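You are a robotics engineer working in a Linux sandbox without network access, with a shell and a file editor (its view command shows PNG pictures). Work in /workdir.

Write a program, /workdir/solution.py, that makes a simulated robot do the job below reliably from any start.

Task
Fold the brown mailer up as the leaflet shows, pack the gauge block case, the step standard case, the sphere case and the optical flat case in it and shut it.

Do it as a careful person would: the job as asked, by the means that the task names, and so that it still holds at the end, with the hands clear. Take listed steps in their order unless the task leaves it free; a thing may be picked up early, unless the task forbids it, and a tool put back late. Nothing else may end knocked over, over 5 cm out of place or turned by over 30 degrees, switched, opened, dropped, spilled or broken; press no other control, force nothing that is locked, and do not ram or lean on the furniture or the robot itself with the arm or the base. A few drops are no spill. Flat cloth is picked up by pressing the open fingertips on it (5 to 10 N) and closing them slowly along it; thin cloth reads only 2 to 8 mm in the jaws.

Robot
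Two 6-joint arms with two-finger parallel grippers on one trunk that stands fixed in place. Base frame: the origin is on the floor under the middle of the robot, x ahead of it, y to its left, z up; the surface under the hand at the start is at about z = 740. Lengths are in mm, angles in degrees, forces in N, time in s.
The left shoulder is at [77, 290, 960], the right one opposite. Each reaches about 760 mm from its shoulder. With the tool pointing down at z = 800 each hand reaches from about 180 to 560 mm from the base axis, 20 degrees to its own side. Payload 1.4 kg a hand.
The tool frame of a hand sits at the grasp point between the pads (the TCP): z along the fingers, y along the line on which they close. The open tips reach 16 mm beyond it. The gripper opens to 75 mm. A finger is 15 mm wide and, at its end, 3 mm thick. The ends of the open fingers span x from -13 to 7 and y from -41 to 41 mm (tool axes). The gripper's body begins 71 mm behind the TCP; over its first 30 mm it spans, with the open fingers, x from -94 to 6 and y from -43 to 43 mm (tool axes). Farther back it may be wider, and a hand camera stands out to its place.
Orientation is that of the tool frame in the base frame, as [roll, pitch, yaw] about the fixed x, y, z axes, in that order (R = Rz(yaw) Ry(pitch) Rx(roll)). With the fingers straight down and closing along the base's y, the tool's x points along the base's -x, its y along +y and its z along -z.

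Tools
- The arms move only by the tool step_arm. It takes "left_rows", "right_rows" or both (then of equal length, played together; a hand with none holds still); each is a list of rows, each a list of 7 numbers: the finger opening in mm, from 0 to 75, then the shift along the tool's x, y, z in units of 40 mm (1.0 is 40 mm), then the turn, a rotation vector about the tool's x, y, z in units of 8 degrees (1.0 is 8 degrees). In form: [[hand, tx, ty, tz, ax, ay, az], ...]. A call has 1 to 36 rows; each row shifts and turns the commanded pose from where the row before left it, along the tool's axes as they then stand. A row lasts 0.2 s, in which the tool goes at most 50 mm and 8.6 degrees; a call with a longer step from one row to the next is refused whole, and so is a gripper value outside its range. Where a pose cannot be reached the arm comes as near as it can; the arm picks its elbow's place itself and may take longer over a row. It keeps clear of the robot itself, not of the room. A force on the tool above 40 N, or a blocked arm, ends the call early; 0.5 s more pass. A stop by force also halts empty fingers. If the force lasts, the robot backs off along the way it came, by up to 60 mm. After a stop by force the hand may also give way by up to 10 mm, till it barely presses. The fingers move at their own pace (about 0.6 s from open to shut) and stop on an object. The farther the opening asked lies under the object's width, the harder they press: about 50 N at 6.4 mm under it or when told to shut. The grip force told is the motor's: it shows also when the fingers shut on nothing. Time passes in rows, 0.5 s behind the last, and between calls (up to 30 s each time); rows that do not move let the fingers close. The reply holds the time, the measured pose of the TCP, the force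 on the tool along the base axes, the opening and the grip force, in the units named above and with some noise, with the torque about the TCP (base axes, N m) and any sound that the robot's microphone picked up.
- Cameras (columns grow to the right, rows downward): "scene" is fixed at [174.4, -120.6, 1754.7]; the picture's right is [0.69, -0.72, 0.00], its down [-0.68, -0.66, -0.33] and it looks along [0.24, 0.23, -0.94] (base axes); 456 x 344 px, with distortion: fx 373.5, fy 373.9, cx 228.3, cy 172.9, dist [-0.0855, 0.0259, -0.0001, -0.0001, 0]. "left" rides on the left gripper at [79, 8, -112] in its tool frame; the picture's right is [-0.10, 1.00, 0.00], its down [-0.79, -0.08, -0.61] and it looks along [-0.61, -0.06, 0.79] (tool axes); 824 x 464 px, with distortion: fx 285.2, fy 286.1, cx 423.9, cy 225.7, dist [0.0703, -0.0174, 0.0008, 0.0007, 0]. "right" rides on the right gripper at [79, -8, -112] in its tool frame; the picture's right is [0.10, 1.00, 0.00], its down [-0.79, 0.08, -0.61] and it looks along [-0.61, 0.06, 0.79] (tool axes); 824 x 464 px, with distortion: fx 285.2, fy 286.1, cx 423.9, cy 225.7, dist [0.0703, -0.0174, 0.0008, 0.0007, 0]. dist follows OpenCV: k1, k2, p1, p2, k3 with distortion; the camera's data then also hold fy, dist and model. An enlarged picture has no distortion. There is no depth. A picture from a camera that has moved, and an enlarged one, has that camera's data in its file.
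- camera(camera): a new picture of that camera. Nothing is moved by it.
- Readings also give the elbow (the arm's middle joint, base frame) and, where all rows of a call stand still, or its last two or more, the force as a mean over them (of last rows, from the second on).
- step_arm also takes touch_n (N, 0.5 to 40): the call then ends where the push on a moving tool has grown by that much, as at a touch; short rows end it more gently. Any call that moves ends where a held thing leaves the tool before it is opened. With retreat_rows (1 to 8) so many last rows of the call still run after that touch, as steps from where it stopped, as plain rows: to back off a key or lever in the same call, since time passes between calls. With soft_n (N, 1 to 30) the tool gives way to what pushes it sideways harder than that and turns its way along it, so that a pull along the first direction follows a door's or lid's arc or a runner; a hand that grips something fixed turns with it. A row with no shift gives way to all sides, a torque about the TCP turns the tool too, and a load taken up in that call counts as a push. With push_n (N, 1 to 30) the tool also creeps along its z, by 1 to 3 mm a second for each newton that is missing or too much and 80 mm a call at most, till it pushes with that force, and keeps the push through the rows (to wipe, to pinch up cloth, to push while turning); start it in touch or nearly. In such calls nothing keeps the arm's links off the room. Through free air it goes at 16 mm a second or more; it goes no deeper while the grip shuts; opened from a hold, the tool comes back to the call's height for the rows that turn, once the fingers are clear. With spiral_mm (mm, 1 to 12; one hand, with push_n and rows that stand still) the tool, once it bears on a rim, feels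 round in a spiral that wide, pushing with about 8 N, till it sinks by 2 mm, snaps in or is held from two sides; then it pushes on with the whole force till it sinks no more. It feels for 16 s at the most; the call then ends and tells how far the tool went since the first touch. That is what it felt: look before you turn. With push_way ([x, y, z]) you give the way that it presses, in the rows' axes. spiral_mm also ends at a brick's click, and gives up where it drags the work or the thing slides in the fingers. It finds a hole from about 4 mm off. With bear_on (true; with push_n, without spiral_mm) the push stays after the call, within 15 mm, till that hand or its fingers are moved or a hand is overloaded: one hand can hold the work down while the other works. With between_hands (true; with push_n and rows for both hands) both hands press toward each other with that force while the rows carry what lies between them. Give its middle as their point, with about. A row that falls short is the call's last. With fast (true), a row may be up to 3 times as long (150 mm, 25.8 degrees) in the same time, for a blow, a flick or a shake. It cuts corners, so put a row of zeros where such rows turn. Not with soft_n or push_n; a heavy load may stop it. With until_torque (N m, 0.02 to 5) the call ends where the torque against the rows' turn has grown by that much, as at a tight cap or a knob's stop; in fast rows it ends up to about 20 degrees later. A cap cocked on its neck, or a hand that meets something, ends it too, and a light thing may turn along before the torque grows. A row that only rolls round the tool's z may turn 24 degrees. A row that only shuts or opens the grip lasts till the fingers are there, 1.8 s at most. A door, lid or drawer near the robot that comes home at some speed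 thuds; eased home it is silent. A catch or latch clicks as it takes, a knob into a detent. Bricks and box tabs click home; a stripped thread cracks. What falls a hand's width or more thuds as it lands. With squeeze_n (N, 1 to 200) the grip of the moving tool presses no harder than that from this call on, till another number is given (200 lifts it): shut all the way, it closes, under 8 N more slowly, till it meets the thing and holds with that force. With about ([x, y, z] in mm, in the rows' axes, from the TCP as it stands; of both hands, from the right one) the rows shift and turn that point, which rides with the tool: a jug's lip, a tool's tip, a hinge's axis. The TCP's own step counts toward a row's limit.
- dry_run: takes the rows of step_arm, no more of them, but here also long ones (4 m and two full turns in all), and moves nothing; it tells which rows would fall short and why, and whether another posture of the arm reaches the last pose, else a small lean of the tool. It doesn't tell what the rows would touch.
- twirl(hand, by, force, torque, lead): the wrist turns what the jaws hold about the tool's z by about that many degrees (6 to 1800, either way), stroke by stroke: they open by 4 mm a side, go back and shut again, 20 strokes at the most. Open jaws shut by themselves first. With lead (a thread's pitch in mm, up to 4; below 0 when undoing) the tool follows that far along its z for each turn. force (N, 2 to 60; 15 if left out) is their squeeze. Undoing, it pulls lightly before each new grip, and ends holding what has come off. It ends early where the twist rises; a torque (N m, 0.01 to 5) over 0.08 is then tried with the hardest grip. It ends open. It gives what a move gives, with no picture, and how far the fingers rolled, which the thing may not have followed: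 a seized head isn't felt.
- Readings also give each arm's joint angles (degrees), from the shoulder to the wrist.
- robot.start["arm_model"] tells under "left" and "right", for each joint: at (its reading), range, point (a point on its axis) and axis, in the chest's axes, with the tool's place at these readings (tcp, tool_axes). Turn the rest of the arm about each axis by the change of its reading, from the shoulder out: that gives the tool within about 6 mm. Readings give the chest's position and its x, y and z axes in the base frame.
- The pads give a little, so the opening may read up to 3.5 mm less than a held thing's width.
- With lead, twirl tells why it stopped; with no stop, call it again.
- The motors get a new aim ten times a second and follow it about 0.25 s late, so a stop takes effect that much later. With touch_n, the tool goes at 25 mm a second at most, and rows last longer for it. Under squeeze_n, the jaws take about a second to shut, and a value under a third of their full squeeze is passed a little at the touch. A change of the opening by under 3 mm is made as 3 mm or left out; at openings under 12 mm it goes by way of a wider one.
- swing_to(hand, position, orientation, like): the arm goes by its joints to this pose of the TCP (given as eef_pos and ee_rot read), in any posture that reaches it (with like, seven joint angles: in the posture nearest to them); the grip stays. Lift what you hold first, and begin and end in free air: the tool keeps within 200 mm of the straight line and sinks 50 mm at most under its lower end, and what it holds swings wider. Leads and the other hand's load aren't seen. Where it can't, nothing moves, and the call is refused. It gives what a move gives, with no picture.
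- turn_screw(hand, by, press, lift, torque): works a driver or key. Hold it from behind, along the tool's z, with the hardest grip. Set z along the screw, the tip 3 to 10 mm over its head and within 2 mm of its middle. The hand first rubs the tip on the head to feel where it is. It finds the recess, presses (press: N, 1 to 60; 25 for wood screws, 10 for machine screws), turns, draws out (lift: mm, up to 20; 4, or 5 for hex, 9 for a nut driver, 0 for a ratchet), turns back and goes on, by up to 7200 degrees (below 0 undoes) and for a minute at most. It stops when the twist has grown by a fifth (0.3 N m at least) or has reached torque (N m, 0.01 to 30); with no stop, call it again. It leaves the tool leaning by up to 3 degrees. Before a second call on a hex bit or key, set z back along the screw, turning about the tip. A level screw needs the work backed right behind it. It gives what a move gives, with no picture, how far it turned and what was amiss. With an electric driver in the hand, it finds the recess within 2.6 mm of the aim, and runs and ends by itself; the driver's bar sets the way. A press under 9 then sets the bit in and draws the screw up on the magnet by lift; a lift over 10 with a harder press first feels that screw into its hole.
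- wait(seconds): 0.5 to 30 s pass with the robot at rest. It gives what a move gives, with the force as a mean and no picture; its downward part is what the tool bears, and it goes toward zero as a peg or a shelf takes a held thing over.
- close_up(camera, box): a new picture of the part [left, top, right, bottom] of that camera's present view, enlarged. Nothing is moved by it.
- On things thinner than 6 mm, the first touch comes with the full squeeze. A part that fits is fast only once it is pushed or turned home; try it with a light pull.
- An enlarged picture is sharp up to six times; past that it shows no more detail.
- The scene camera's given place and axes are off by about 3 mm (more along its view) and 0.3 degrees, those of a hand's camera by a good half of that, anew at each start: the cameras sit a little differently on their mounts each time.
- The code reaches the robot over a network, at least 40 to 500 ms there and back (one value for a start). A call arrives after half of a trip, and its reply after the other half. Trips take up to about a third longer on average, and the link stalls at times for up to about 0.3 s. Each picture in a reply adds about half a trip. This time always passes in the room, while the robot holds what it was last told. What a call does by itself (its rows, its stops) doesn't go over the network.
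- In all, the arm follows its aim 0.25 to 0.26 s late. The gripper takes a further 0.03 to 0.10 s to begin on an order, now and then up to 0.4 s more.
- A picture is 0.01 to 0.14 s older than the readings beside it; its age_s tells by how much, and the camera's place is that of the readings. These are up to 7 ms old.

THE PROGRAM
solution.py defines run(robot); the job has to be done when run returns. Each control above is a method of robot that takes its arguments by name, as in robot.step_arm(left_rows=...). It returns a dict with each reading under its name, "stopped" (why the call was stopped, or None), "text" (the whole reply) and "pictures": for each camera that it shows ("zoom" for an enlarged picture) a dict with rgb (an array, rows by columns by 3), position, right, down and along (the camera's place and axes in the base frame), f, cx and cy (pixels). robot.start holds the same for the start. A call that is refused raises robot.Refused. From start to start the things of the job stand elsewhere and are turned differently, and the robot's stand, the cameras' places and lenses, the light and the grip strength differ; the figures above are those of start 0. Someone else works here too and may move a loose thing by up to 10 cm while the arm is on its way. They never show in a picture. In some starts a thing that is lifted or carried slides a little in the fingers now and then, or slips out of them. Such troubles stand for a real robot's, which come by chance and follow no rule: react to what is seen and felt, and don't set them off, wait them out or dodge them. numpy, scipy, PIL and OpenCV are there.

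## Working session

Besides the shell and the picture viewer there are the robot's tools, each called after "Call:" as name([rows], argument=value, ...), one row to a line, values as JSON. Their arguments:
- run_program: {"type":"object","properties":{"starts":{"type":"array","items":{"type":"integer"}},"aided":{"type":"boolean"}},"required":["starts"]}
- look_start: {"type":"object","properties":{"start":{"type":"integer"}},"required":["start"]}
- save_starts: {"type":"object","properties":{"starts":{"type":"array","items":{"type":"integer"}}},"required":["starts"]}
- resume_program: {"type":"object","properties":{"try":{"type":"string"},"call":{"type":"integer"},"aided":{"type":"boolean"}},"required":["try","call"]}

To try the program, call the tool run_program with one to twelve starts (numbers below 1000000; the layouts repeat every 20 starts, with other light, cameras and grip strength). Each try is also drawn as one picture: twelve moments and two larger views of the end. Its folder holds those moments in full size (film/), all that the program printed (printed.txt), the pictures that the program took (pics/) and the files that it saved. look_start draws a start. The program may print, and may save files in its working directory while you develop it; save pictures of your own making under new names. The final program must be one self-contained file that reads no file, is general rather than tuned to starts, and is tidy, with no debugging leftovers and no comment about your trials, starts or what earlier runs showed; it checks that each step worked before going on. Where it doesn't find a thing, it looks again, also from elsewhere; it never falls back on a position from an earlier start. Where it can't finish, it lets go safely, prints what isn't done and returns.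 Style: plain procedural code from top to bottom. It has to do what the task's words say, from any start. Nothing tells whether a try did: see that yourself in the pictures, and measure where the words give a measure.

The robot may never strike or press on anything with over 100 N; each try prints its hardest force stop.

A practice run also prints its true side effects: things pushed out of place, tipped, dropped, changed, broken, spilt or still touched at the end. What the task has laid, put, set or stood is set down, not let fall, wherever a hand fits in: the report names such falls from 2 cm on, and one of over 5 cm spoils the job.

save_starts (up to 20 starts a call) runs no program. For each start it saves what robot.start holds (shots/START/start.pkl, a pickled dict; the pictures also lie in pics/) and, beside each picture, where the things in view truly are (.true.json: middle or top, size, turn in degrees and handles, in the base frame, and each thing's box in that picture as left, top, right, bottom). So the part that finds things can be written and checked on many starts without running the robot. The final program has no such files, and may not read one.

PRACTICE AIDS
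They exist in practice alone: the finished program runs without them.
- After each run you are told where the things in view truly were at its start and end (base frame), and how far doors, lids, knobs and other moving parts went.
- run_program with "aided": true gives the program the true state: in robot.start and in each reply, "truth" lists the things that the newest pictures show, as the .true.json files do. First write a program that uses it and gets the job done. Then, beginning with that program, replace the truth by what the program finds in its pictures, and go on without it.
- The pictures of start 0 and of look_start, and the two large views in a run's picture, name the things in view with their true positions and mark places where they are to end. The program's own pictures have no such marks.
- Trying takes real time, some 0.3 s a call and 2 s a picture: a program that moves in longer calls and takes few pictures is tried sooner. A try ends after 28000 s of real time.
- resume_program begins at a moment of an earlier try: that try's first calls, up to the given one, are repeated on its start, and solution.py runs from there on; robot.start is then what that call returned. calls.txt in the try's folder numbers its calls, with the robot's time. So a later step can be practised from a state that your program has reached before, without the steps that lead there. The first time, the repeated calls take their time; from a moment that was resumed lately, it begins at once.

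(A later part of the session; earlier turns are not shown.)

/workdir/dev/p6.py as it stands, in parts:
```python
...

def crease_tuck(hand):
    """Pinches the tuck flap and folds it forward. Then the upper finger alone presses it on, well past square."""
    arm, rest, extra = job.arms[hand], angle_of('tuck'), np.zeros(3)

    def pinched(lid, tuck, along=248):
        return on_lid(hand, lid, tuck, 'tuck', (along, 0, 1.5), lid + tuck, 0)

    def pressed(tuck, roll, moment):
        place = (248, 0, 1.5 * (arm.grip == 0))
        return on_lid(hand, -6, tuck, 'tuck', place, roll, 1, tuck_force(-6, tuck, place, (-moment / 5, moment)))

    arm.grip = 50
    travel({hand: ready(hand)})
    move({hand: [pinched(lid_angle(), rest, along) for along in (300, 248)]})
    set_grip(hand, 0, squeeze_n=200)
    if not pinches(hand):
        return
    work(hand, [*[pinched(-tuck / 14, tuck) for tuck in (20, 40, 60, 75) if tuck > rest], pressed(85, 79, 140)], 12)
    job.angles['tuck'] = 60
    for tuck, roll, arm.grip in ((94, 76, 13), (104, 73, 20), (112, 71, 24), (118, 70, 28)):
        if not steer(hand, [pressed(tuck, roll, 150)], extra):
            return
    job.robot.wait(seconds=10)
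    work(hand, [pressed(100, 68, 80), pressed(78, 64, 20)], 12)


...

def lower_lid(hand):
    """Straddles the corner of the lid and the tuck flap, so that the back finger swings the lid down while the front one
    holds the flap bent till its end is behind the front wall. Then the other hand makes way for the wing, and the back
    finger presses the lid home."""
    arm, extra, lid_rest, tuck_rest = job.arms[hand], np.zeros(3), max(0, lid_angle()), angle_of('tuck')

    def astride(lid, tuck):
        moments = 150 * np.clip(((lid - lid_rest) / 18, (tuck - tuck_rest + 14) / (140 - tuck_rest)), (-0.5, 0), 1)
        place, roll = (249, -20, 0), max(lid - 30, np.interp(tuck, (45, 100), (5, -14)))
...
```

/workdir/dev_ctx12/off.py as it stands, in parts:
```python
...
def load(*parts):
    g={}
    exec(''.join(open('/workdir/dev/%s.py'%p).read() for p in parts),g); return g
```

View /workdir/runs/088_start51/film.png

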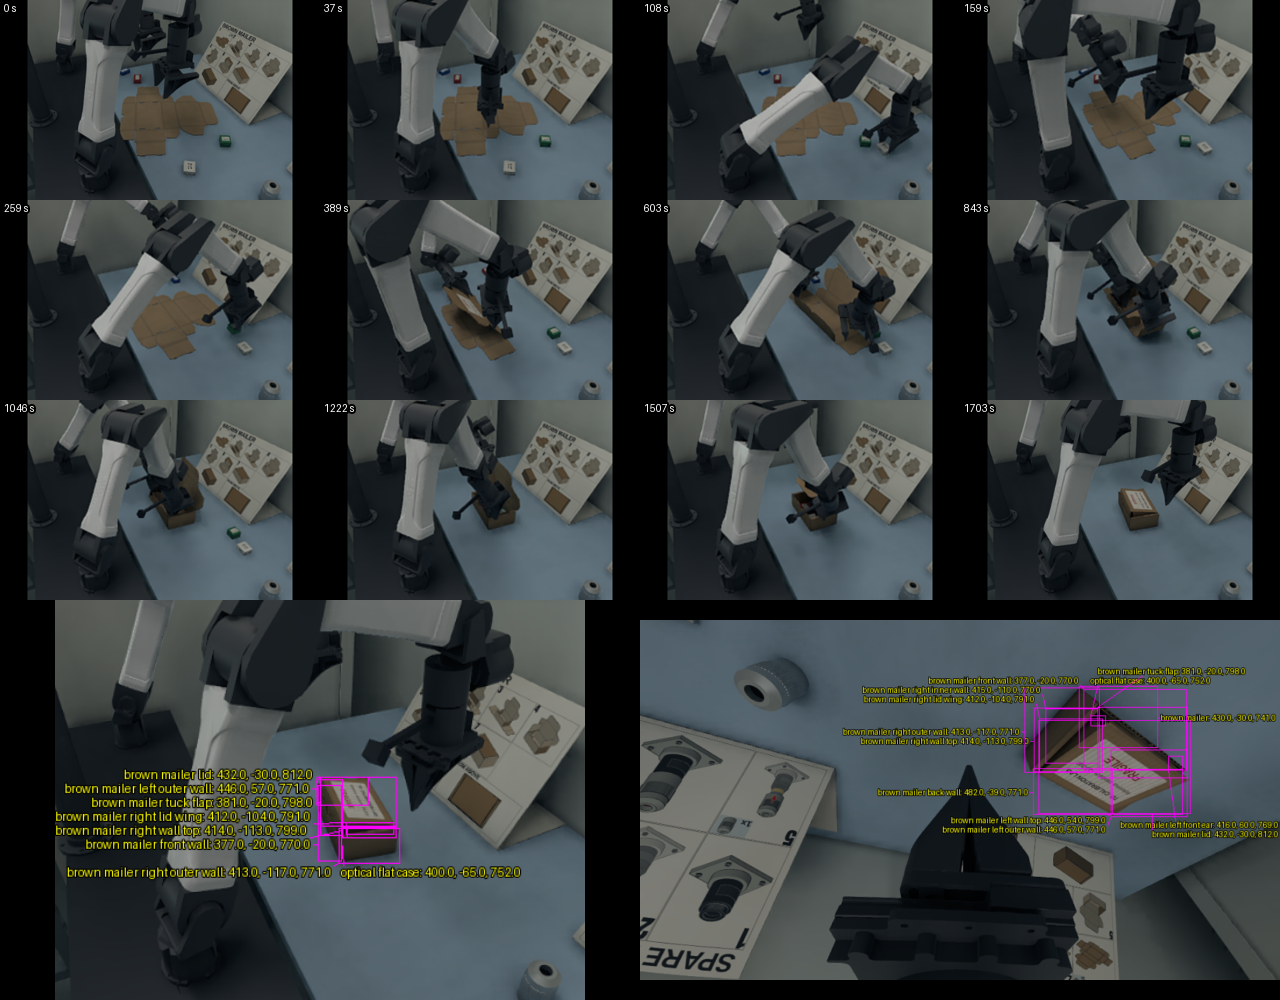

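```bash
cd /workdir && python3 - <<'E'
import pickle,glob
import numpy as np
for r in ['087_start31','088_start51','088_start44','087_start37','088_start41']:
    L=pickle.load(open('runs/%s/views.pkl'%r,'rb'))
    print(r)
    for l in L[-12:]:
        t=l['truth']
        if l['camera']=='right' and l['tag']!='glance': print('  ',l['count'],{k:t[k].get('now') for k in ('lid','tuck','left wing','right wing','back','front','left inner','right inner') if k in t})
E
```

```text
087_start31
   807 {'left wing': 90.2, 'right wing': 93.4, 'right inner': 93.6}
   830 {'left wing': 90.1, 'right wing': 93.3, 'left inner': 93.9, 'right inner': 91.4}
   863 {'left wing': 90.1, 'right wing': 93.3, 'left inner': 93.8, 'right inner': 91.1}
   870 {'left wing': 90.1, 'right wing': 93.3, 'right inner': 91.0}
   877 {'left wing': 90.1, 'right wing': 93.3, 'right inner': 91.0}
088_start51
   899 {'tuck': 73.4, 'left wing': 91.0, 'right wing': 90.5, 'right inner': 84.9}
   928 {'tuck': 75.1, 'left wing': 91.0, 'right wing': 90.5, 'right inner': 84.7}
   953 {'tuck': 89.9, 'left wing': 91.0, 'right wing': 90.4, 'right inner': 84.6}
   988 {'left wing': 91.0, 'right wing': 90.4, 'left inner': 86.8, 'right inner': 84.6}
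   995 {'left wing': 90.9, 'right wing': 90.4, 'right inner': 84.6}
088_start44
   754 {'tuck': 68.5, 'left wing': 90.6, 'right wing': 91.0, 'right inner': 98.8}
   800 {'left wing': 90.5, 'right wing': 91.0, 'left inner': 97.1, 'right inner': 92.3}
   822 {'left wing': 90.5, 'right wing': 91.0, 'left inner': 97.0, 'right inner': 92.1}
   849 {'left wing': 90.5, 'right wing': 90.9, 'left inner': 97.0, 'right inner': 92.1}
087_start37
   721 {'tuck': 66.4, 'left wing': 95.8, 'right wing': 92.3, 'right inner': 97.5}
   770 {'tuck': 53.0, 'left wing': 95.7, 'right wing': 92.2, 'left inner': 97.7}
   797 {'tuck': 88.2, 'left wing': 95.7, 'right wing': 92.5, 'right inner': 85.2}
   830 {'left wing': 95.7, 'right wing': 92.3, 'left inner': 97.6}
088_start41
   684 {'tuck': -0.6, 'left wing': -0.4, 'right wing': -0.1, 'right inner': 98.5}
   716 {'tuck': -0.6, 'left wing': 91.9, 'right wing': -0.1, 'right inner': 98.3}
   743 {'tuck': -0.6, 'left wing': 91.9, 'right wing': 92.2, 'left inner': 95.9}
   770 {'tuck': 69.4, 'left wing': 91.9, 'right wing': 92.2, 'right inner': 98.2}
   818 {'left wing': 91.8, 'right wing': 92.1, 'right inner': 92.6}
```

```bash
cd /workdir && for r in runs/088_start44 runs/087_start37 runs/088_start41 runs/088_start39; do echo $r; awk '/===== 14/,0' $r/log.txt | grep -v "hold_rim\|genexpr" | awk '/withdraw/{exit} {print}' | cut -c1-150 | sed 's/lower_lid //; s/ M(.*st([^)]*)/ MOVED/'; done; grep FIT runs/088_start44/log.txt | tail -4 | cut -c1-200; grep FIT runs/087_start37/log.txt | tail -4 | cut -c1-200;  grep FIT runs/088_start51/log.txt | tail -8 | head -1| cut -c1-200
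```

```text
runs/088_start44
===== 14 shutting the lid call 754
#756 GLANCE (2.5,2.8,0.5) True
#762 l(62,-20,190) e(-0,0,-1) F(-1,1,-0) o51.5 g0 Rinn=97
#763 l(30,-19,175) e(2,1,-3) F(0,-0,0) o51.5 g0 lid=2 Rtop=83
#764 l(29,-19,178) e(1,1,-0) F(-2,1,0) o51.5 g0 
#765 l(30,-22,170) e(6,-2,2) F(1,-0,-2) o51.5 g0 lid=6
#766 l(27,-23,169) e(3,-3,2) F(-1,1,-3) o51.5 g1 tuck=72
#767 l(26,-22,168) e(1,-2,1) F(-1,1,-3) o51.5 g0 lid=7
#768 l(20,-20,165) e(-3,-0,5) F(3,-0,-3) o51.7 g0 lid=10 tuck=75
#769 l(21,-21,165) e(-1,-1,4) F(-1,-0,-6) o51.7 g1 
#770 l(21,-21,165) e(-1,-1,5) F(-2,1,-7) o51.7 g0 
#771 l(27,-16,152) e(8,4,-5) F(-1,2,-2) o35.5 g0 lid=14 tuck=68
#772 l(27,-15,150) e(7,5,-7) F(0,-1,-2) o35.5 g0 
#773 l(24,-16,149) e(4,4,-8) F(-1,-1,-1) o35.5 g0 lid=16
#774 l(7,-16,142) e(-4,4,-7) F(-5,1,-2) o35.5 g0 lid=28
#775 l(8,-18,142) e(-3,2,-7) F(-1,-1,0) o35.5 g0 
#776 l(10,-23,146) e(-2,-3,-3) F(-4,1,-2) o35.5 g0 M(416,-20,1,1) ga(395,11,13,179) lid=23 op(396,-58,12,1) Rinn=94 Rtop=86 sp(447,-52,15,92
#777 l(-1,-23,140) e(3,-3,3) F(0,-1,-2) o35.5 g0 lid=30
#778 l(-2,-23,139) e(1,-3,2) F(-1,-1,-2) o35.5 g0 
#779 l(-5,-23,138) e(-1,-3,1) F(-3,1,-1) o35.5 g0 lid=34
#780 l(-18,-24,126) e(1,-4,4) F(-2,0,-2) o35.5 g0 lid=44 Rwin=93
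#781 l(-19,-22,124) e(0,-2,2) F(-2,0,-2) o35.5 g0 lid=46
#782 l(-30,-21,106) e(2,-1,2) F(-1,0,-1) o35.5 g0 lid=59
#783 l(-37,-21,86) e(2,-1,2) F(-1,1,-2) o35.5 g0 lid=72 Rwin=97
#784 l(-38,-21,72) e(4,-1,4) F(1,-1,-2) o35.5 g0 lid=81 Rwin=103
#785 l(-39,-22,71) e(3,-2,4) F(-0,0,-2) o35.5 g0 
#786 l(-38,-21,71) e(4,-1,4) F(-1,2,-3) o35.5 g0 
runs/087_start37
===== 14 shutting the lid call 721
#723 GLANCE (-1.7,2.3,-0.1) True
#731 l(61,-18,197) e(-2,2,5) F(-0,-0,-0) o52.1 g0 
#732 l(28,-17,180) e(-0,3,1) F(0,-0,-0) o52.1 g0 M(416,-5,1,0) lid=0
#733 l(31,-19,170) e(6,1,3) F(2,-2,-2) o52.1 g0 lid=6 Rinn=92 Rtop=88 tuck=70
#734 l(26,-20,169) e(2,0,2) F(-2,1,-3) o52.1 g0 lid=7 tuck=74
#735 l(24,-22,167) e(1,-2,6) F(2,-1,-3) o52.1 g0 lid=9 tuck=77
#736 l(22,-21,166) e(-0,-1,6) F(1,-0,-5) o52.1 g0 
#737 l(21,-20,164) e(-2,0,4) F(4,-1,-4) o52.1 g0 lid=12
#738 l(25,-17,152) e(6,3,-5) F(-1,1,-2) o35.9 g0 lid=16 tuck=66
#739 l(26,-17,151) e(6,3,-6) F(-2,-0,-2) o35.9 g0 
#740 l(24,-17,150) e(5,3,-7) F(-0,-1,-1) o35.9 g0 
#741 l(8,-17,143) e(-3,3,-6) F(-2,-1,-2) o35.9 g0 lid=28
#742 l(9,-18,143) e(-2,2,-6) F(-1,-2,-1) o35.9 g0 
#743 l(11,-19,144) e(-0,1,-5) F(-0,-2,-1) o35.9 g0 lid=26
#744 l(0,-20,138) e(4,0,0) F(-2,-1,-1) o35.9 g0 lid=34
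#745 l(-3,-20,136) e(1,-0,-2) F(-2,-2,-1) o35.9 g0 lid=36
#746 l(-15,-22,126) e(4,-2,4) F(-2,-1,-2) o35.9 g0 lid=45
#747 l(-17,-22,124) e(3,-2,2) F(-3,0,-0) o35.9 g0 
#748 l(-19,-22,123) e(1,-2,1) F(-1,-1,-1) o35.9 g0 lid=48
#749 l(-31,-21,106) e(1,-1,2) F(-2,1,-1) o35.9 g0 lid=61
#750 l(-39,-21,88) e(-0,-1,3) F(-1,1,-1) o35.9 g0 lid=73
#751 l(-39,-21,88) e(-0,-1,3) F(-1,-0,-1) o35.9 g0 
#752 l(-42,-21,71) e(-0,-1,3) F(-0,1,-2) o35.9 g0 lid=83
runs/088_start41
===== 14 shutting the lid call 770
#772 GLANCE (-2.2,1.4,-0.4) True
#780 l(64,-19,198) e(3,1,6) F(-3,1,-1) o51.7 g0 
#781 l(32,-19,175) e(5,1,-3) F(-0,-0,-0) o51.7 g0 lid=2
#782 l(30,-21,175) e(2,-1,-3) F(-1,1,-0) o51.7 g0 
#783 l(28,-21,174) e(0,-1,-4) F(-1,-1,-0) o51.7 g0 lid=4
#784 l(28,-22,172) e(3,-2,5) F(-1,1,-2) o51.7 g0 tuck=75
#785 l(24,-22,169) e(-1,-2,2) F(-4,1,-3) o51.7 g0 lid=5 tuck=84
#786 l(17,-18,151) e(-5,2,-9) F(2,-1,-2) o51.7 g0 
#787 l(23,-24,163) e(0,-4,2) F(-1,1,-4) o51.8 g1 tuck=98
#788 l(23,-22,163) e(-0,-2,2) F(4,-2,-2) o51.8 g1 tuck=101
#789 l(26,-23,169) e(6,-3,12) F(3,1,-1) o35.9 g0 tuck=112
#790 l(14,-17,152) e(-5,3,-5) F(-0,0,-2) o35.9 g1 Rinn=93 tuck=115
#791 l(17,-16,154) e(-2,4,-3) F(1,0,-3) o35.9 g1 lid=2
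#792 l(11,-17,146) e(0,3,-3) F(4,-3,-1) o35.9 g1 lid=6 tuck=123
#793 l(12,-18,147) e(1,2,-2) F(0,-0,-3) o35.9 g0 tuck=122
#794 l(4,-18,138) e(7,2,1) F(-0,-0,-2) o35.9 g1 lid=8 tuck=126
#795 l(2,-18,138) e(6,2,0) F(-2,-0,-3) o36.0 g1 Rtop=87
#796 l(1,-18,138) e(5,2,0) F(0,-1,-3) o36.2 g2 
#797 l(-14,-18,125) e(6,2,3) F(-1,-0,-4) o36.1 g2 lid=21
#798 l(-15,-18,124) e(5,2,2) F(-2,-1,-4) o36.3 g2 
#799 l(-15,-18,124) e(4,2,2) F(-1,-1,-4) o36.3 g3 
#800 l(-28,-18,107) e(4,2,4) F(1,-2,-4) o36.3 g3 lid=35
#801 l(-29,-18,106) e(3,2,2) F(-0,-1,-4) o36.3 g3 
#802 l(-29,-18,106) e(3,2,2) F(-0,-2,-3) o36.3 g3 
#803 l(-37,-19,87) e(2,1,2) F(0,-2,-3) o36.3 g3 lid=50
#804 l(-41,-20,68) e(1,0,0) F(1,-1,-3) o36.2 g3 lid=61
runs/088_start39
===== 14 shutting the lid call 693
#695 GLANCE (-0.4,2.7,0.0) True
#701 l(62,-21,189) e(1,-1,-0) F(-1,-0,-0) o52.2 g0 Rtop=90
#702 l(30,-19,173) e(3,1,-3) F(4,-1,0) o52.2 g0 lid=1 Rinn=91 tuck=74
#703 l(28,-20,173) e(1,0,-2) F(0,0,1) o52.2 g0 
#704 l(26,-20,168) e(2,-0,0) F(1,-0,-1) o52.2 g0 tuck=85
#705 l(24,-21,162) e(1,-1,1) F(1,-0,-2) o52.2 g0 lid=4 tuck=95
#706 l(19,-21,157) e(-1,-1,0) F(4,-1,-1) o36.3 g1 lid=5 tuck=102
#707 l(12,-20,151) e(1,-0,2) F(-2,1,-4) o36.3 g1 lid=9 tuck=110
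#708 l(-1,-21,139) e(3,-1,1) F(-1,1,-3) o36.3 g0 lid=14 tuck=117
#709 l(-13,-21,125) e(7,-1,3) F(-2,1,-4) o36.5 g0 lid=23 tuck=120
#710 l(-14,-21,123) e(6,-1,1) F(1,-0,-3) o34.2 g3 tuck=124
#711 l(-15,-21,123) e(5,-1,1) F(-0,0,-3) o34.4 g3 lid=25
#712 l(-28,-21,106) e(4,-1,2) F(-2,2,-3) o34.4 g3 Lwin=87 lid=39 tuck=122
#713 l(-30,-20,103) e(2,0,-0) F(0,1,-3) o34.4 g3 lid=42 Rtop=91 tuck=120
#714 l(-39,-20,84) e(0,-0,-1) F(-0,1,-2) o34.2 g3 lid=55 Rinn=89
#715 l(-42,-20,67) e(0,0,-1) F(-1,1,-2) o34.4 g4 lid=65 tuck=118
#754 FIT (417.7,-8.8,-0.3) true(420,-17,0) dis 0.000 lid=-6~1 tuck=68~0[68] Rwin=96~1[91] Lwin=97~1[91] back=93~0 front=90~0 0.3s
#800 FIT (415.0,-13.1,0.8) true(417,-22,1) dis 0.000 lid=52~0 tuck=62~1 Rwin=96~4[91] Lwin=97~4[90] back=93~0 front=90~4 0.6s
#822 FIT (417.3,-14.4,-0.3) true(420,-23,0) dis 0.000 lid=51~0 tuck=91~0 Rwin=96~4[91] Lwin=97~4[90] back=92~0 front=90~0 0.5s
#849 FIT (425.1,-12.1,1.8) true(428,-23,2) dis 0.000 lid=91~2 tuck=87~2 Rwin=96~4[91] Lwin=97~4[90] back=93~0 front=90~0 0.7s
#721 FIT (412.4,0.1,0.4) true(416,-6,0) dis 0.001 lid=-6~1 tuck=66~0[66] Rwin=98~1[92] Lwin=101~1[96] back=93~0 front=90~0 0.6s
#770 FIT (427.9,1.4,5.8) true(431,-5,6) dis 0.000 lid=52~0 tuck=55~1[53] Rwin=98~4[92] Lwin=101~4[96] back=93~0 front=88~2 0.8s
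#797 FIT (434.3,-0.4,4.3) true(438,-7,4) dis 0.000 lid=47~0 tuck=90~0[88] Rwin=98~4[92] Lwin=101~4[96] back=91~0 front=90~0 0.6s
#830 FIT (437.9,0.5,5.1) true(442,-7,5) dis 0.000 lid=90~1 tuck=87~1 Rwin=98~4[92] Lwin=101~4[96] back=93~0 front=90~0 0.7s
#797 FIT (415.5,-12.8,-3.9) true(419,-15,-4) dis 0.001 lid=-5~1 tuck=70~0[70] Rwin=96~1[90] Lwin=97~1[91] back=93~0 front=90~0 0.5s
```

```bash
cd /workdir && for r in runs/088_start44 runs/088_start3 runs/088_start42 runs/088_start40; do echo $r; awk '/===== 13/,/===== 14/' $r/log.txt | grep -v "hold_rim\|genexpr\|survey\|lift\|GLANCE" | cut -c1-150 | sed 's/crease_tuck //; s/ M(.*st([^)]*)/ MOVED/'; done
```

```text
runs/088_start44
===== 13 the tuck flap call 730
#738 r(-42,-200,133) e(-2,0,3) F(-1,-1,-0) o49.8 g0 
#739 r(63,3,198) e(0,-0,-1) F(-1,-0,-1) o49.8 g0 
#740 grip r 2.1 M(420,-17,1,0) lid=-4 tuck=2
#741 r(37,-1,168) e(-0,-1,-2) F(2,2,-5) o2.1 g55 lid=-5 tuck=86
#742 r(36,-1,167) e(-0,-1,1) F(-0,-0,-4) o13.5 g3 lid=-3
#743 r(35,-0,165) e(-1,-0,4) F(2,-0,-5) o20.9 g2 tuck=90
#744 r(35,-1,159) e(-1,-1,-1) F(1,1,-3) o20.7 g2 tuck=102
#745 r(36,-1,154) e(-1,-1,-3) F(1,1,-5) o24.1 g2 tuck=113
#746 r(37,-1,153) e(-1,-1,-1) F(2,2,-4) o28.5 g2 
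#748 r(36,-1,171) e(-2,-1,-4) F(1,0,0) o28.1 g0 lid=-1 st(452,10,12,-1) tuck=71
#749 withdraw grip r 40.3 tuck=68
#750 withdraw r(0,-40,197) e(-0,2,4) F(-1,-1,1) o40.3 g0 
#754 FIT (417.7,-8.8,-0.3) true(420,-17,0) dis 0.000 lid=-6~1 tuck=68~0[68] Rwin=96~1[91] Lwin=97~1[91] back=93~0 front=90~0 0.3s
===== 14 shutting the lid call 754
runs/088_start3
===== 13 the tuck flap call 702
#712 r(-38,-199,132) e(2,1,2) F(-2,-0,0) o50.6 g0 
#713 r(64,2,197) e(2,-1,-2) F(-3,-1,-2) o50.6 g0 
#714 grip r 2.1 lid=-3
#715 r(36,1,167) e(-0,1,-2) F(1,0,-6) o2.1 g55 lid=-4 tuck=84
#716 r(37,-0,168) e(1,-0,1) F(1,-1,-3) o13.3 g3 lid=-1 tuck=81
#717 r(37,-0,167) e(0,-0,7) F(1,1,-5) o20.9 g2 op(385,-39,12,0) st(438,24,12,-2) tuck=79
#718 r(36,0,166) e(0,0,5) F(1,0,-5) o20.9 g3 tuck=84
#719 r(36,-0,163) e(-1,-0,2) F(1,-0,-6) o20.9 g3 tuck=93
#720 r(35,0,154) e(-2,0,-2) F(2,-0,-6) o24.4 g3 lid=0 tuck=116
#721 r(36,0,151) e(-2,0,-3) F(1,-0,-5) o28.8 g3 tuck=123
#723 r(35,-2,166) e(-3,-2,-9) F(0,-0,2) o28.3 g0 lid=-3 tuck=60
#724 withdraw grip r 40.2 tuck=57
#725 withdraw r(0,-42,195) e(0,0,2) F(-1,-0,2) o40.2 g0 lid=-1 tuck=59
#729 FIT (415.1,-2.3,-0.4) true(406,-1,0) dis 0.001 lid=-6~1 tuck=59~0[60] Rwin=95~1[89] Lwin=97~1[90] back=93~0 front=90~0 0.4s
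===== 14 shutting the lid call 729
runs/088_start42
===== 13 the tuck flap call 693
#701 r(-38,-201,132) e(2,-1,2) F(-2,0,0) o50.1 g0 
#702 r(65,3,196) e(2,-0,-3) F(-3,-1,-2) o50.1 g0 op(403,-56,12,-177) sp(455,-48,15,-177)
#703 grip r 1.9 lid=-4 tuck=2
#704 r(38,0,167) e(2,0,-3) F(1,0,-6) o1.9 g58 st(452,12,12,-180) tuck=84
#705 r(39,-1,168) e(2,-1,1) F(0,0,-5) o13.3 g2 
#706 r(38,0,168) e(2,0,7) F(1,2,-6) o20.8 g2 tuck=82
#707 r(37,-1,163) e(1,-1,2) F(1,0,-4) o20.8 g2 tuck=94
#708 r(38,-1,156) e(1,-1,-1) F(2,0,-6) o24.3 g2 lid=-2 tuck=112
#709 r(37,-0,151) e(-1,-0,-3) F(2,1,-5) o28.6 g3 tuck=124
#711 r(35,-4,165) e(-3,-4,-10) F(1,1,0) o28.2 g0 ga(402,15,13,-178) lid=-13 tuck=100
#712 withdraw grip r 40.2 tuck=94
#713 withdraw r(2,-42,197) e(2,0,4) F(-1,-0,1) o40.2 g0 lid=2 tuck=86
#717 FIT (420.3,-6.2,2.6) true(426,-16,2) dis 0.002 lid=-3~1 tuck=86~0[86] Rwin=101~1[94] Lwin=97~1[90] back=93~0 front=90~0 0.3s
===== 14 shutting the lid call 717
runs/088_start40
===== 13 the tuck flap call 709
#717 r(-39,-200,132) e(1,-0,2) F(-1,0,-0) o50.3 g0 
#718 r(63,2,197) e(1,-1,-2) F(0,1,0) o50.3 g0 
#719 grip r 2.2 lid=-4 tuck=2
#720 r(38,-1,168) e(2,-1,-2) F(1,1,-4) o2.2 g50 tuck=85
#721 r(38,-1,167) e(2,-1,1) F(1,0,-5) o13.3 g2 lid=-2 tuck=82
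#722 r(39,-2,168) e(3,-2,7) F(2,-0,-5) o20.0 g2 
#723 r(38,-1,166) e(2,-1,5) F(1,0,-6) o20.0 g3 sp(443,-46,15,-180) tuck=86
#724 r(36,-0,160) e(0,-0,-1) F(0,1,-6) o20.0 g3 tuck=102
#725 r(37,-2,154) e(-0,-2,-3) F(2,2,-6) o24.4 g2 lid=0 tuck=115
#726 r(37,-1,152) e(-1,-1,-2) F(1,2,-5) o28.1 g2 op(395,-52,12,0) tuck=121
#728 r(36,-3,163) e(-2,-3,-11) F(-0,-0,2) o27.4 g0 lid=-2 tuck=59
#729 withdraw grip r 39.6 tuck=55
#730 withdraw r(2,-41,196) e(2,1,2) F(-1,-1,1) o39.6 g0 
#734 FIT (414.6,-10.2,-1.1) true(417,-14,-1) dis 0.000 lid=-5~1 tuck=56~0[56] Rwin=97~1[91] Lwin=96~1[90] back=92~0 front=90~0 0.3s
#741 r(-26,-210,132) e(2,-0,3) F(-2,-0,-1) o50.0 g0 
#742 r(44,0,194) e(1,0,-1) F(2,1,-1) o50.0 g0 
#743 grip r 2.2 
#744 r(37,1,167) e(0,1,-2) F(-0,-2,-5) o2.2 g48 lid=-6 tuck=85
#745 r(37,-0,163) e(1,-0,-4) F(-0,-0,-4) o11.5 g4 lid=-0 tuck=94
#746 r(37,-0,163) e(1,-0,-4) F(1,-0,-3) o11.5 g3 
#747 r(37,-0,163) e(0,-0,-4) F(-0,-1,-3) o11.5 g3 
#748 r(37,-0,159) e(0,-0,-2) F(1,-1,-3) o20.7 g2 tuck=100
#749 r(39,-0,160) e(2,-0,3) F(1,1,-2) o24.1 g1 
#750 r(40,-0,158) e(2,-0,4) F(1,1,-4) o28.1 g1 tuck=107
#751 r(40,0,156) e(2,0,2) F(2,1,-5) o28.1 g2 tuck=112
#753 r(39,-1,168) e(0,-1,-7) F(-0,-1,0) o27.8 g0 M(418,-14,1,-1) tuck=74
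#754 withdraw grip r 40.0 
#755 withdraw r(2,-42,195) e(2,1,2) F(-1,-1,1) o40.0 g0 
#759 FIT (415.1,-10.7,-1.2) true(418,-14,-1) dis 0.001 lid=-4~0 tuck=72~0[73] Rwin=96~1[91] Lwin=96~1[90] back=92~0 front=90~0 0.4s
===== 14 shutting the lid call 759
```

```bash
cd /workdir; f() { awk -v a=$2 -v b=$3 '{n=$1; sub("#","",n); if ($1=="STOPPED"||$1=="HEARD"||$1=="NOTE") n=$2; if (n+0>=a && n+0<=b) print}' runs/$1/log.txt | cut -c1-190 | sed 's/ M(.*st([^)]*)/ MOVED/'; }; echo 45; f 088_start45 838 862; echo 51; f 088_start51 425 470 | grep -v "crease_top\|hold \|survey"
```

```text
45
#838 hold_rim l(-18,82,61) e(1,-0,-1) F(1,0,-2) o0.0 g38 
#839 <genexpr> l(-18,82,61) e(1,-0,-1) F(0,-0,-5) o0.0 g38 
#840 <genexpr> l(-17,83,61) e(2,1,-1) F(2,-1,-16) o0.0 g38 
#841 crease_tuck r(-40,-200,132) e(0,0,2) F(-1,-1,0) o49.7 g0 
#842 crease_tuck r(63,5,195) e(1,2,-4) F(-5,-1,-0) o49.7 g0 
#843 crease_tuck grip r 2.2 lid=-4 tuck=2
#844 crease_tuck r(37,0,167) e(-0,0,-2) F(0,-2,-5) o2.0 g50 tuck=82
#845 crease_tuck r(36,-0,167) e(0,-0,1) F(0,-1,-5) o13.4 g2 lid=1 tuck=78
#846 crease_tuck r(36,-0,167) e(0,-0,6) F(-0,-1,-4) o20.9 g2 tuck=76
#847 crease_tuck r(36,0,167) e(0,0,6) F(2,0,-5) o21.1 g3 
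#848 crease_tuck r(37,0,167) e(1,0,6) F(1,0,-7) o21.1 g3 
#849 crease_tuck r(39,0,167) e(2,0,10) F(1,-0,-7) o24.9 g3 tuck=78
STOPPED 850 stopped in row 2 (right hand): the arm was blocked (hand on something outside); the commanded pose is now the measured one
#850 crease_tuck r(33,6,166) e(0,0,0) F(0,-0,-1) o24.2 g1 tuck=60
#851 withdraw grip r 40.5 
#852 withdraw r(-8,-36,169) e(-1,1,-7) F(-1,-1,2) o40.3 g0 lid=5 st(441,20,12,-1) tuck=53
#853 lift l(-12,82,158) e(-2,2,-8) F(-1,1,0) o0.0 g38 
#854 survey l(-29,216,202) e(-2,1,-3) F(1,-0,-0) o0.0 g38 r(-13,-215,205) e(20,-0,-0) F(-0,-1,-2) o1.8 g50 M(417,-131,7,-75 t6) ga(440,-101,22,104 t6) lid=-9 op(373,-120,20,-74 t6) sp(391,-1
#858 FIT (416.4,-130.6,-76.0) true(416,-131,-76) dis 0.001 lid=-7~1[-9] tuck=21~2[20] Rwin=92~0[90] Lwin=90~0[88] back=84~1[89] front=89~0 0.6s
#859 grip_wall r(-17,-80,43) e(6,5,-2) F(-0,-1,-1) o35.9 g0 MOVED tuck=45
#860 grip_wall grip r 9.0 MOVED
#861 grip_wall r(-19,-81,38) e(8,4,-4) F(-2,3,-12) o9.0 g50 
#862 shove r(-52,-26,40) e(1,-3,-2) F(-0,0,2) o8.8 g50 MOVED
51
#427 catch_side r(-20,-186,6) e(2,-1,-1) F(-0,-1,-1) o50.0 g0 M(416,-11,1,-1)
#428 catch_side r(-24,-176,44) e(-2,0,-1) F(-1,-1,0) o50.0 g0 
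#429 catch_side r(-24,-171,49) e(-2,1,-1) F(0,1,0) o14.0 g0 
#430 catch_side r(-23,-171,49) e(-1,1,-1) F(-0,-1,1) o5.9 g0 
#431 catch_side r(-23,-171,49) e(-1,1,-1) F(0,0,-0) o0.0 g38 
#432 withdraw grip r 30.0 
#433 withdraw r(-51,-214,83) e(-2,1,-0) F(-1,-1,2) o30.0 g0 
#434 lift r(-49,-215,134) e(-0,1,-0) F(0,-1,2) o30.0 g0 
#435 lift l(-13,32,103) e(2,-1,-0) F(1,-1,0) o0.0 g35 
#438 FIT (411.1,-8.1,-0.7) true(416,-11,-1) dis 0.000 Rout=-2~1 Rtop=9~10[3] Rinn=-2~10[1] front=81~0 back=82~0 Rfrear=108~4[89] Rbaear=89~1[88] Lfrear=109~4[91] Lbaear=92~1[89] 0.9s
#442 pry r(-8,-179,51) e(1,-0,0) F(0,0,-0) o74.8 g0 
#443 GLANCE (0.3,-0.5,-0.0) True
#444 pry r(-8,-175,16) e(1,2,0) F(-1,1,1) o74.8 g0 
#447 pry r(-9,-214,-0) e(-1,-0,-0) F(-0,-0,-3) o74.8 g0 
#448 pry r(-18,-164,49) e(-10,-4,-8) F(-2,1,-0) o75.1 g1 Rinn=12 Rout=10 Rtop=44
#450 catch_side r(-13,-231,26) e(-1,-1,1) F(1,-1,-1) o74.8 g0 Rinn=5 Rout=5 Rtop=21
#451 catch_side l(-13,33,5) e(1,-1,2) F(3,-4,-20) o0.0 g35 
#452 catch_side r(-24,-228,8) e(-2,-0,-0) F(1,0,-1) o50.0 g0 
#455 catch_side r(-23,-185,7) e(-1,0,-0) F(0,-0,-1) o50.0 g0 
#456 catch_side r(-23,-177,43) e(-1,-1,-2) F(0,0,0) o50.0 g0 Rout=14 Rtop=24
#457 catch_side r(-23,-172,48) e(-1,-0,-2) F(0,1,-0) o14.0 g0 Rinn=7 Rtop=28
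#458 catch_side r(-23,-172,48) e(-1,-0,-2) F(1,-0,-0) o8.1 g1 
STOPPED 459 stopped in row 1 (left hand): the force on the tool passed its limit at 40 N (the readings are from after the stop); the commanded pose is now the measured one
#459 catch_side r(-18,-177,46) e(0,0,0) F(1,0,0) o2.2 g50 M(419,-11,3,-1 t1) Rinn=4 Rtop=22
#460 withdraw grip r 30.0 Rout=9
#461 withdraw r(-48,-217,82) e(-2,3,1) F(-2,1,0) o30.0 g0 M(416,-9,1,-3)
#462 lift r(-46,-217,134) e(-0,2,3) F(-0,-0,1) o30.0 g0 
#463 lift l(-9,31,104) e(-1,1,-3) F(-0,-0,0) o0.0 g0 
#468 FIT (410.3,-6.5,-2.7) true(416,-9,-3) dis 0.000 Rout=8~1 Rtop=13~8[22] Rinn=12~8[4] front=84~0 back=81~0 Rfrear=108~4[89] Rbaear=89~2[88] Lfrear=109~4[91] Lbaear=93~2[89] 1.0s
```

```bash
cd /workdir && echo 47; awk '/===== 3/,/===== 4/' runs/088_start47/log.txt | grep "FIT\|grip l\|pry\|drag" | cut -c1-170 | head -50; for s in 40 45; do echo $s;  awk '/===== 6/,/===== 8/' runs/088_start$s/log.txt | grep "FIT\|HEARD\|STOPPED\|=====\|withdraw grip" | cut -c1-200; done
```

```text
47
#251 drag l(2,180,4) e(-19,9,1) F(3,-2,-17) o69.5 g0 r(-0,-184,4) e(-1,4,1) F(-1,0,-8) o70.1 g0 
#255 FIT (334.5,-16.0,4.9) true(336,-18,5) dis 0.002 0.3s
#262 drag l(2,181,5) e(-19,9,2) F(6,-1,-16) o69.5 g0 r(-1,-182,3) e(-2,5,0) F(1,0,-10) o70.3 g0 
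#266 FIT (334.8,-15.9,4.8) true(337,-18,5) dis 0.002 0.2s
#273 drag l(1,179,5) e(-20,7,2) F(5,-2,-17) o69.5 g0 r(-0,-182,4) e(-1,5,1) F(-1,-1,-10) o70.2 g0 
#277 FIT (334.4,-16.1,4.7) true(337,-18,5) dis 0.002 0.2s
#284 drag l(-0,180,5) e(-21,8,2) F(4,-2,-18) o69.9 g0 r(-0,-183,4) e(-2,4,1) F(-0,-1,-9) o69.9 g0 
#288 FIT (334.7,-16.0,4.6) true(337,-18,5) dis 0.002 0.4s
#292 pry l(72,103,53) e(0,-2,2) F(0,0,-1) o75.0 g0 
#294 pry l(71,101,18) e(-1,-2,1) F(-0,-0,-0) o75.0 g0 
#298 pry l(78,140,1) e(1,-0,1) F(-1,-0,-7) o74.9 g0 
#299 pry l(76,121,36) e(-1,8,-4) F(1,-5,-3) o75.0 g0 Lbaear=43
#307 grip_ear grip l 2.1 Lbaear=52
#314 let_go_ear grip l 30.2 back=26 Lbaear=28
#318 FIT (331.7,-20.9,5.0) true(335,-22,5) dis 0.002 back=26~0 Lbaear=27~1[28] 0.5s
#326 drag l(24,179,3) e(-2,2,-0) F(2,-1,-11) o69.9 g0 r(5,-182,4) e(1,1,1) F(1,-1,-9) o69.9 g0 M(345,-22,2,3)
#330 FIT (342.4,-20.9,2.7) true(345,-23,3) dis 0.002 back=25~0 Lbaear=27~1[28] 0.3s
#335 grip_ear grip l 2.0 M(345,-24,2,3) Lbaear=35
#340 let_go_ear grip l 30.0 back=81 M(336,-22,1,1)
#344 FIT (333.2,-20.8,1.3) true(336,-22,1) dis 0.003 back=81~0 Lbaear=1~1[1] 0.6s
40
===== 6 the right side wall call 403
#419 FIT (409.6,-6.1,0.1) true(415,-10,0) dis 0.000 front=81~0 back=82~0 Rfrear=108~4[88] Rbaear=89~2[87] Lfrear=106~4[87] Lbaear=89~2[87] 0.3s
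#442 withdraw grip r 30.0 
#448 FIT (411.1,-6.8,0.2) true(415,-11,0) dis 0.000 Rout=-2~1 Rtop=14~8[3] Rinn=-6~8[1] front=83~0 back=82~0 Rfrear=108~4[88] Rbaear=88~1[87] Lfrear=106~4[87] Lbaear=90~2[87] 0.8s
HEARD 499 click, click
#501 withdraw grip r 30.0 
#507 FIT (412.2,-10.0,-0.6) true(416,-14,-1) dis 0.000 back=88~0 Rout=90~0[90] Rtop=82~4[81] Rinn=98~4[98] front=89~0 Rfrear=108~4[90] Rbaear=83~1 Lfrear=106~4[87] Lbaear=93~2 0.5s
===== 7 the left side wall call 507
STOPPED 545 stopped in row 2 (left hand): the held thing left the tool; the commanded pose is now the measured one
HEARD 552 click, click
#554 withdraw grip l 30.3 
#562 FIT (414.7,-9.4,-1.0) true(417,-13,-1) dis 0.000 back=90~0 Lout=91~0[90] front=90~0 Lfrear=106~4[90] Lbaear=93~4 Ltop=82~4[84] Linn=98~4 0.3s
===== 8 packing the step standard case call 562
45
===== 6 the right side wall call 469
#481 FIT (409.6,-3.0,-0.0) true(409,-8,0) dis 0.000 front=75~0 back=82~0 Rfrear=88~4[91] Rbaear=90~2[87] Lfrear=88~4[91] Lbaear=91~2[88] 0.4s
#492 FIT (409.5,-3.7,-0.1) true(409,-8,0) dis 0.000 front=83~0 back=82~0 Rfrear=88~4[91] Rbaear=89~2[87] Lfrear=88~4[91] Lbaear=91~1[88] 0.4s
#515 withdraw grip r 29.9 
#521 FIT (410.6,-3.3,0.1) true(409,-8,0) dis 0.000 Rout=-3~1 Rtop=20~7[3] Rinn=-11~7[2] front=83~0 back=82~0 Rfrear=88~4[91] Rbaear=88~1[87] Lfrear=88~4[90] Lbaear=90~2[88] 0.6s
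STOPPED 564 stopped in row 3 (right hand): the held thing left the tool; the commanded pose is now the measured one
HEARD 572 click, click
#574 withdraw grip r 30.1 
#582 FIT (414.1,-2.6,1.1) true(412,-7,1) dis 0.000 back=89~0 Rout=90~0[90] Rtop=82~4[80] Rinn=98~4 front=89~0 Rfrear=84~1[90] Rbaear=84~1 Lfrear=88~4[90] Lbaear=92~2[88] 0.3s
===== 7 the left side wall call 582
#606 withdraw grip l 29.9 
#612 FIT (413.4,-2.9,0.9) true(412,-7,1) dis 0.000 Lout=-1~1 Ltop=5~9[3] Linn=-1~9[-1] front=89~0 back=89~0 Lfrear=88~4[90] Lbaear=93~2 0.5s
HEARD 659 click, click
#661 withdraw grip l 30.1 
#667 FIT (414.3,-1.9,0.3) true(412,-7,0) dis 0.000 back=90~0 Lout=91~0[90] Ltop=82~4[84] Linn=98~4[95] front=90~0 Lfrear=88~4[90] Lbaear=93~4 0.4s
===== 8 packing the step standard case call 667
```

```bash
cd /workdir && cp -r dev dev_ctx13 && sed -n 1,60p dev/geo.py | cut -c1-220
```

```text
# ================= offline geometry (dev only)
from scipy.spatial import cKDTree; import pickle
def _poly_pts(poly,h):
    poly=np.array(poly,float); pts=[np.linspace(a,b,max(1,int(np.linalg.norm(b-a)/h*1.5)),endpoint=False) for a,b in zip(poly,np.roll(poly,-1,0))]
    lo,hi=poly.min(0),poly.max(0)
    g=[(x,y) for x in np.arange(lo[0],hi[0],h) for y in np.arange(lo[1],hi[1],h) if cv2.pointPolygonTest(poly.astype(np.float32),(x,y),False)>0]
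    return np.vstack(pts+([np.array(g)] if g else []))
def _box(x,y,z,h=8):
    ax=[np.linspace(a,b,max(2,int((b-a)/h)+2)) for a,b in (x,y,z)]
    G=np.stack(np.meshgrid(*ax,indexing='ij'),-1); m=np.ones(G.shape[:3],bool); m[1:-1,1:-1,1:-1]=False
    return G[m]
def _cyl(a,b,r,h=10):
    a,b=np.array(a,float),np.array(b,float); d=unit(b-a); e=unit(np.cross(d,[.3,.5,.8])); f=np.cross(d,e)
    ph=np.linspace(0,2*np.pi,int(6.3*r/h)+2,endpoint=False); ring=np.outer(np.cos(ph),e)+np.outer(np.sin(ph),f)
    return np.vstack([p+r*ring for p in np.linspace(a,b,int(np.linalg.norm(b-a)/h)+2)]+[a+r/2*ring,b+r/2*ring])
_F=_poly_pts([(6,16),(-6,16),(-22,-8),(-52,-35),(-90,-52),(-90,-62),(6,-62)],5)
_FT=np.interp(-_F[:,1],[-16,10,35,55],[2.7,8,18,27])
_BODY=np.vstack([_box((-94,7),(-48,48),(-85,-62)),_cyl((-44,0,-85),(-44,0,-135),30),_box((-20,95),(-12,12),(-135,-118)),_box((66,98),(-22,22),(-140,-105))])
def finger_pts(op): return np.vstack([np.c_[_F[:,0],s*(op/2+t),_F[:,1]] for s in (1,-1) for t in (0*_FT,_FT)])
def hand_pts(T,op): return carry(T,np.vstack([finger_pts(op),_BODY]))
def arm_pts(hand,q):
    T,ax,pt=chain(job.arms[hand],q); z=ax[5]*np.sign(ax[5]@T[:3,2]); w=pt[5]-z*35; out=unit(pt[4]-w)
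    return np.vstack([_cyl(pt[5],pt[5]-z*62,31),_cyl(w,w+out*85,31),_cyl(pt[3]-ax[3]*36,pt[3]+ax[3]*36,33),_cyl(pt[3],w+out*60,28),_cyl(pt[3],pt[2]+(pt[3]-pt[2])*.1,36,16)])
PANEL_PTS={n:_poly_pts(PANELS[n][3],5) for n in NAMES}
def card_pts(ang,M=None):
    fr=panel_frames(ang); M=job.M if M is None else M
    return {n:carry(M@fr[n],np.c_[p,np.full(len(p),1.5)]) for n,p in PANEL_PTS.items()}
def gap(A,B): return cKDTree(A).query(B,distance_upper_bound=150)[0].min()
Q0=np.array([25.0,45,80,45,90,0])
def examine(poses,ang=None,ops={},quiet=False,tag=''):
    """poses: hand -> stop. prints joints, room, clearances."""
    res={}; clouds={}; cmd={}
    for h,stop in poses.items():
        T,F,pt=stop if isinstance(stop,tuple) else (stop,np.zeros(3),np.zeros(3))
        a=job.arms[h]; q,short=solve_true(a,T,Q0); _,ax,P=chain(a,q)
        dq=jacobian(ax,P,carry(T,pt))[:3].T@F/1000/STIFFNESS; qc=q+dq
        room=-short if short>.5 else min(min((x-a.limits[:,0]).min(),(a.limits[:,1]-x).min(),x[2]-12) for x in (q,qc))
        H=hand_pts(T,ops.get(h,0)); A=arm_pts(h,q); clouds[h]=np.vstack([H,A]); Tc=chain(a,qc)[0]
        cmd[h]=(hand_pts(Tc,ops.get(h,0)),arm_pts(h,qc))
        far=np.linalg.norm(H-carry(T,(0,0,16)),axis=1)>ops.get(h,0)/2+14
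        r=dict(q=q,room=room,off=apart(Tc,T),table=clouds[h][np.r_[far,np.ones(len(A),bool)]][:,2].min()-TABLE,minx=min(clouds[h][:len(H)+400,0].min(),cmd[h][0][:,0].min()))
        if ang is not None:
            tr=cKDTree(clouds[h]); tf=cKDTree(clouds[h][np.r_[far,np.ones(len(A),bool)]])
            r['card']={n:round(tf.query(p,distance_upper_bound=60)[0].min()-1.5) for n,p in card_pts(ang).items() if tf.query(p,distance_upper_bound=14)[0].min()<14}
        res[h]=r
    if len(poses)==2:
        res['hands']=gap(clouds['left'],clouds['right']); res['cmd']=min(gap(cmd['left'][1],np.vstack(cmd['right'])),gap(cmd['right'][1],np.vstack(cmd['left'])))
    if not quiet:
        print(tag,*['%s q%s room %.0f off %.0f/%.0f tab %.0f x %.0f %s |'%(h[0],res[h]['q'].round().astype(int).tolist(),res[h]['room'],*res[h]['off'],res[h]['table'],res[h]['minx'],res[h].get('card','')) for h in poses]
    res['clouds']=clouds
    return res
def draw(res,ang,size=420,scale=0.85):
    """three views in the mailer's frame: from the front, from the left, from above"""
    Mi=invert(job.M); ims=[]
    fr=panel_frames(ang)
    for ax in (((0,-1,0),(0,0,-1),(0,0,110)),((-1,0,0),(0,0,-1),(20,0,110)),((0,-1,0),(-1,0,0),(20,0,0))):
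        im=np.full((size,size,3),255,np.uint8); A=np.array(ax[:2],float); P=lambda X:((X-ax[2])@A.T*scale+size/2)
        for h,c in (('left',(230,150,150)),('right',(150,200,150))):
            if h in res['clouds']:
```

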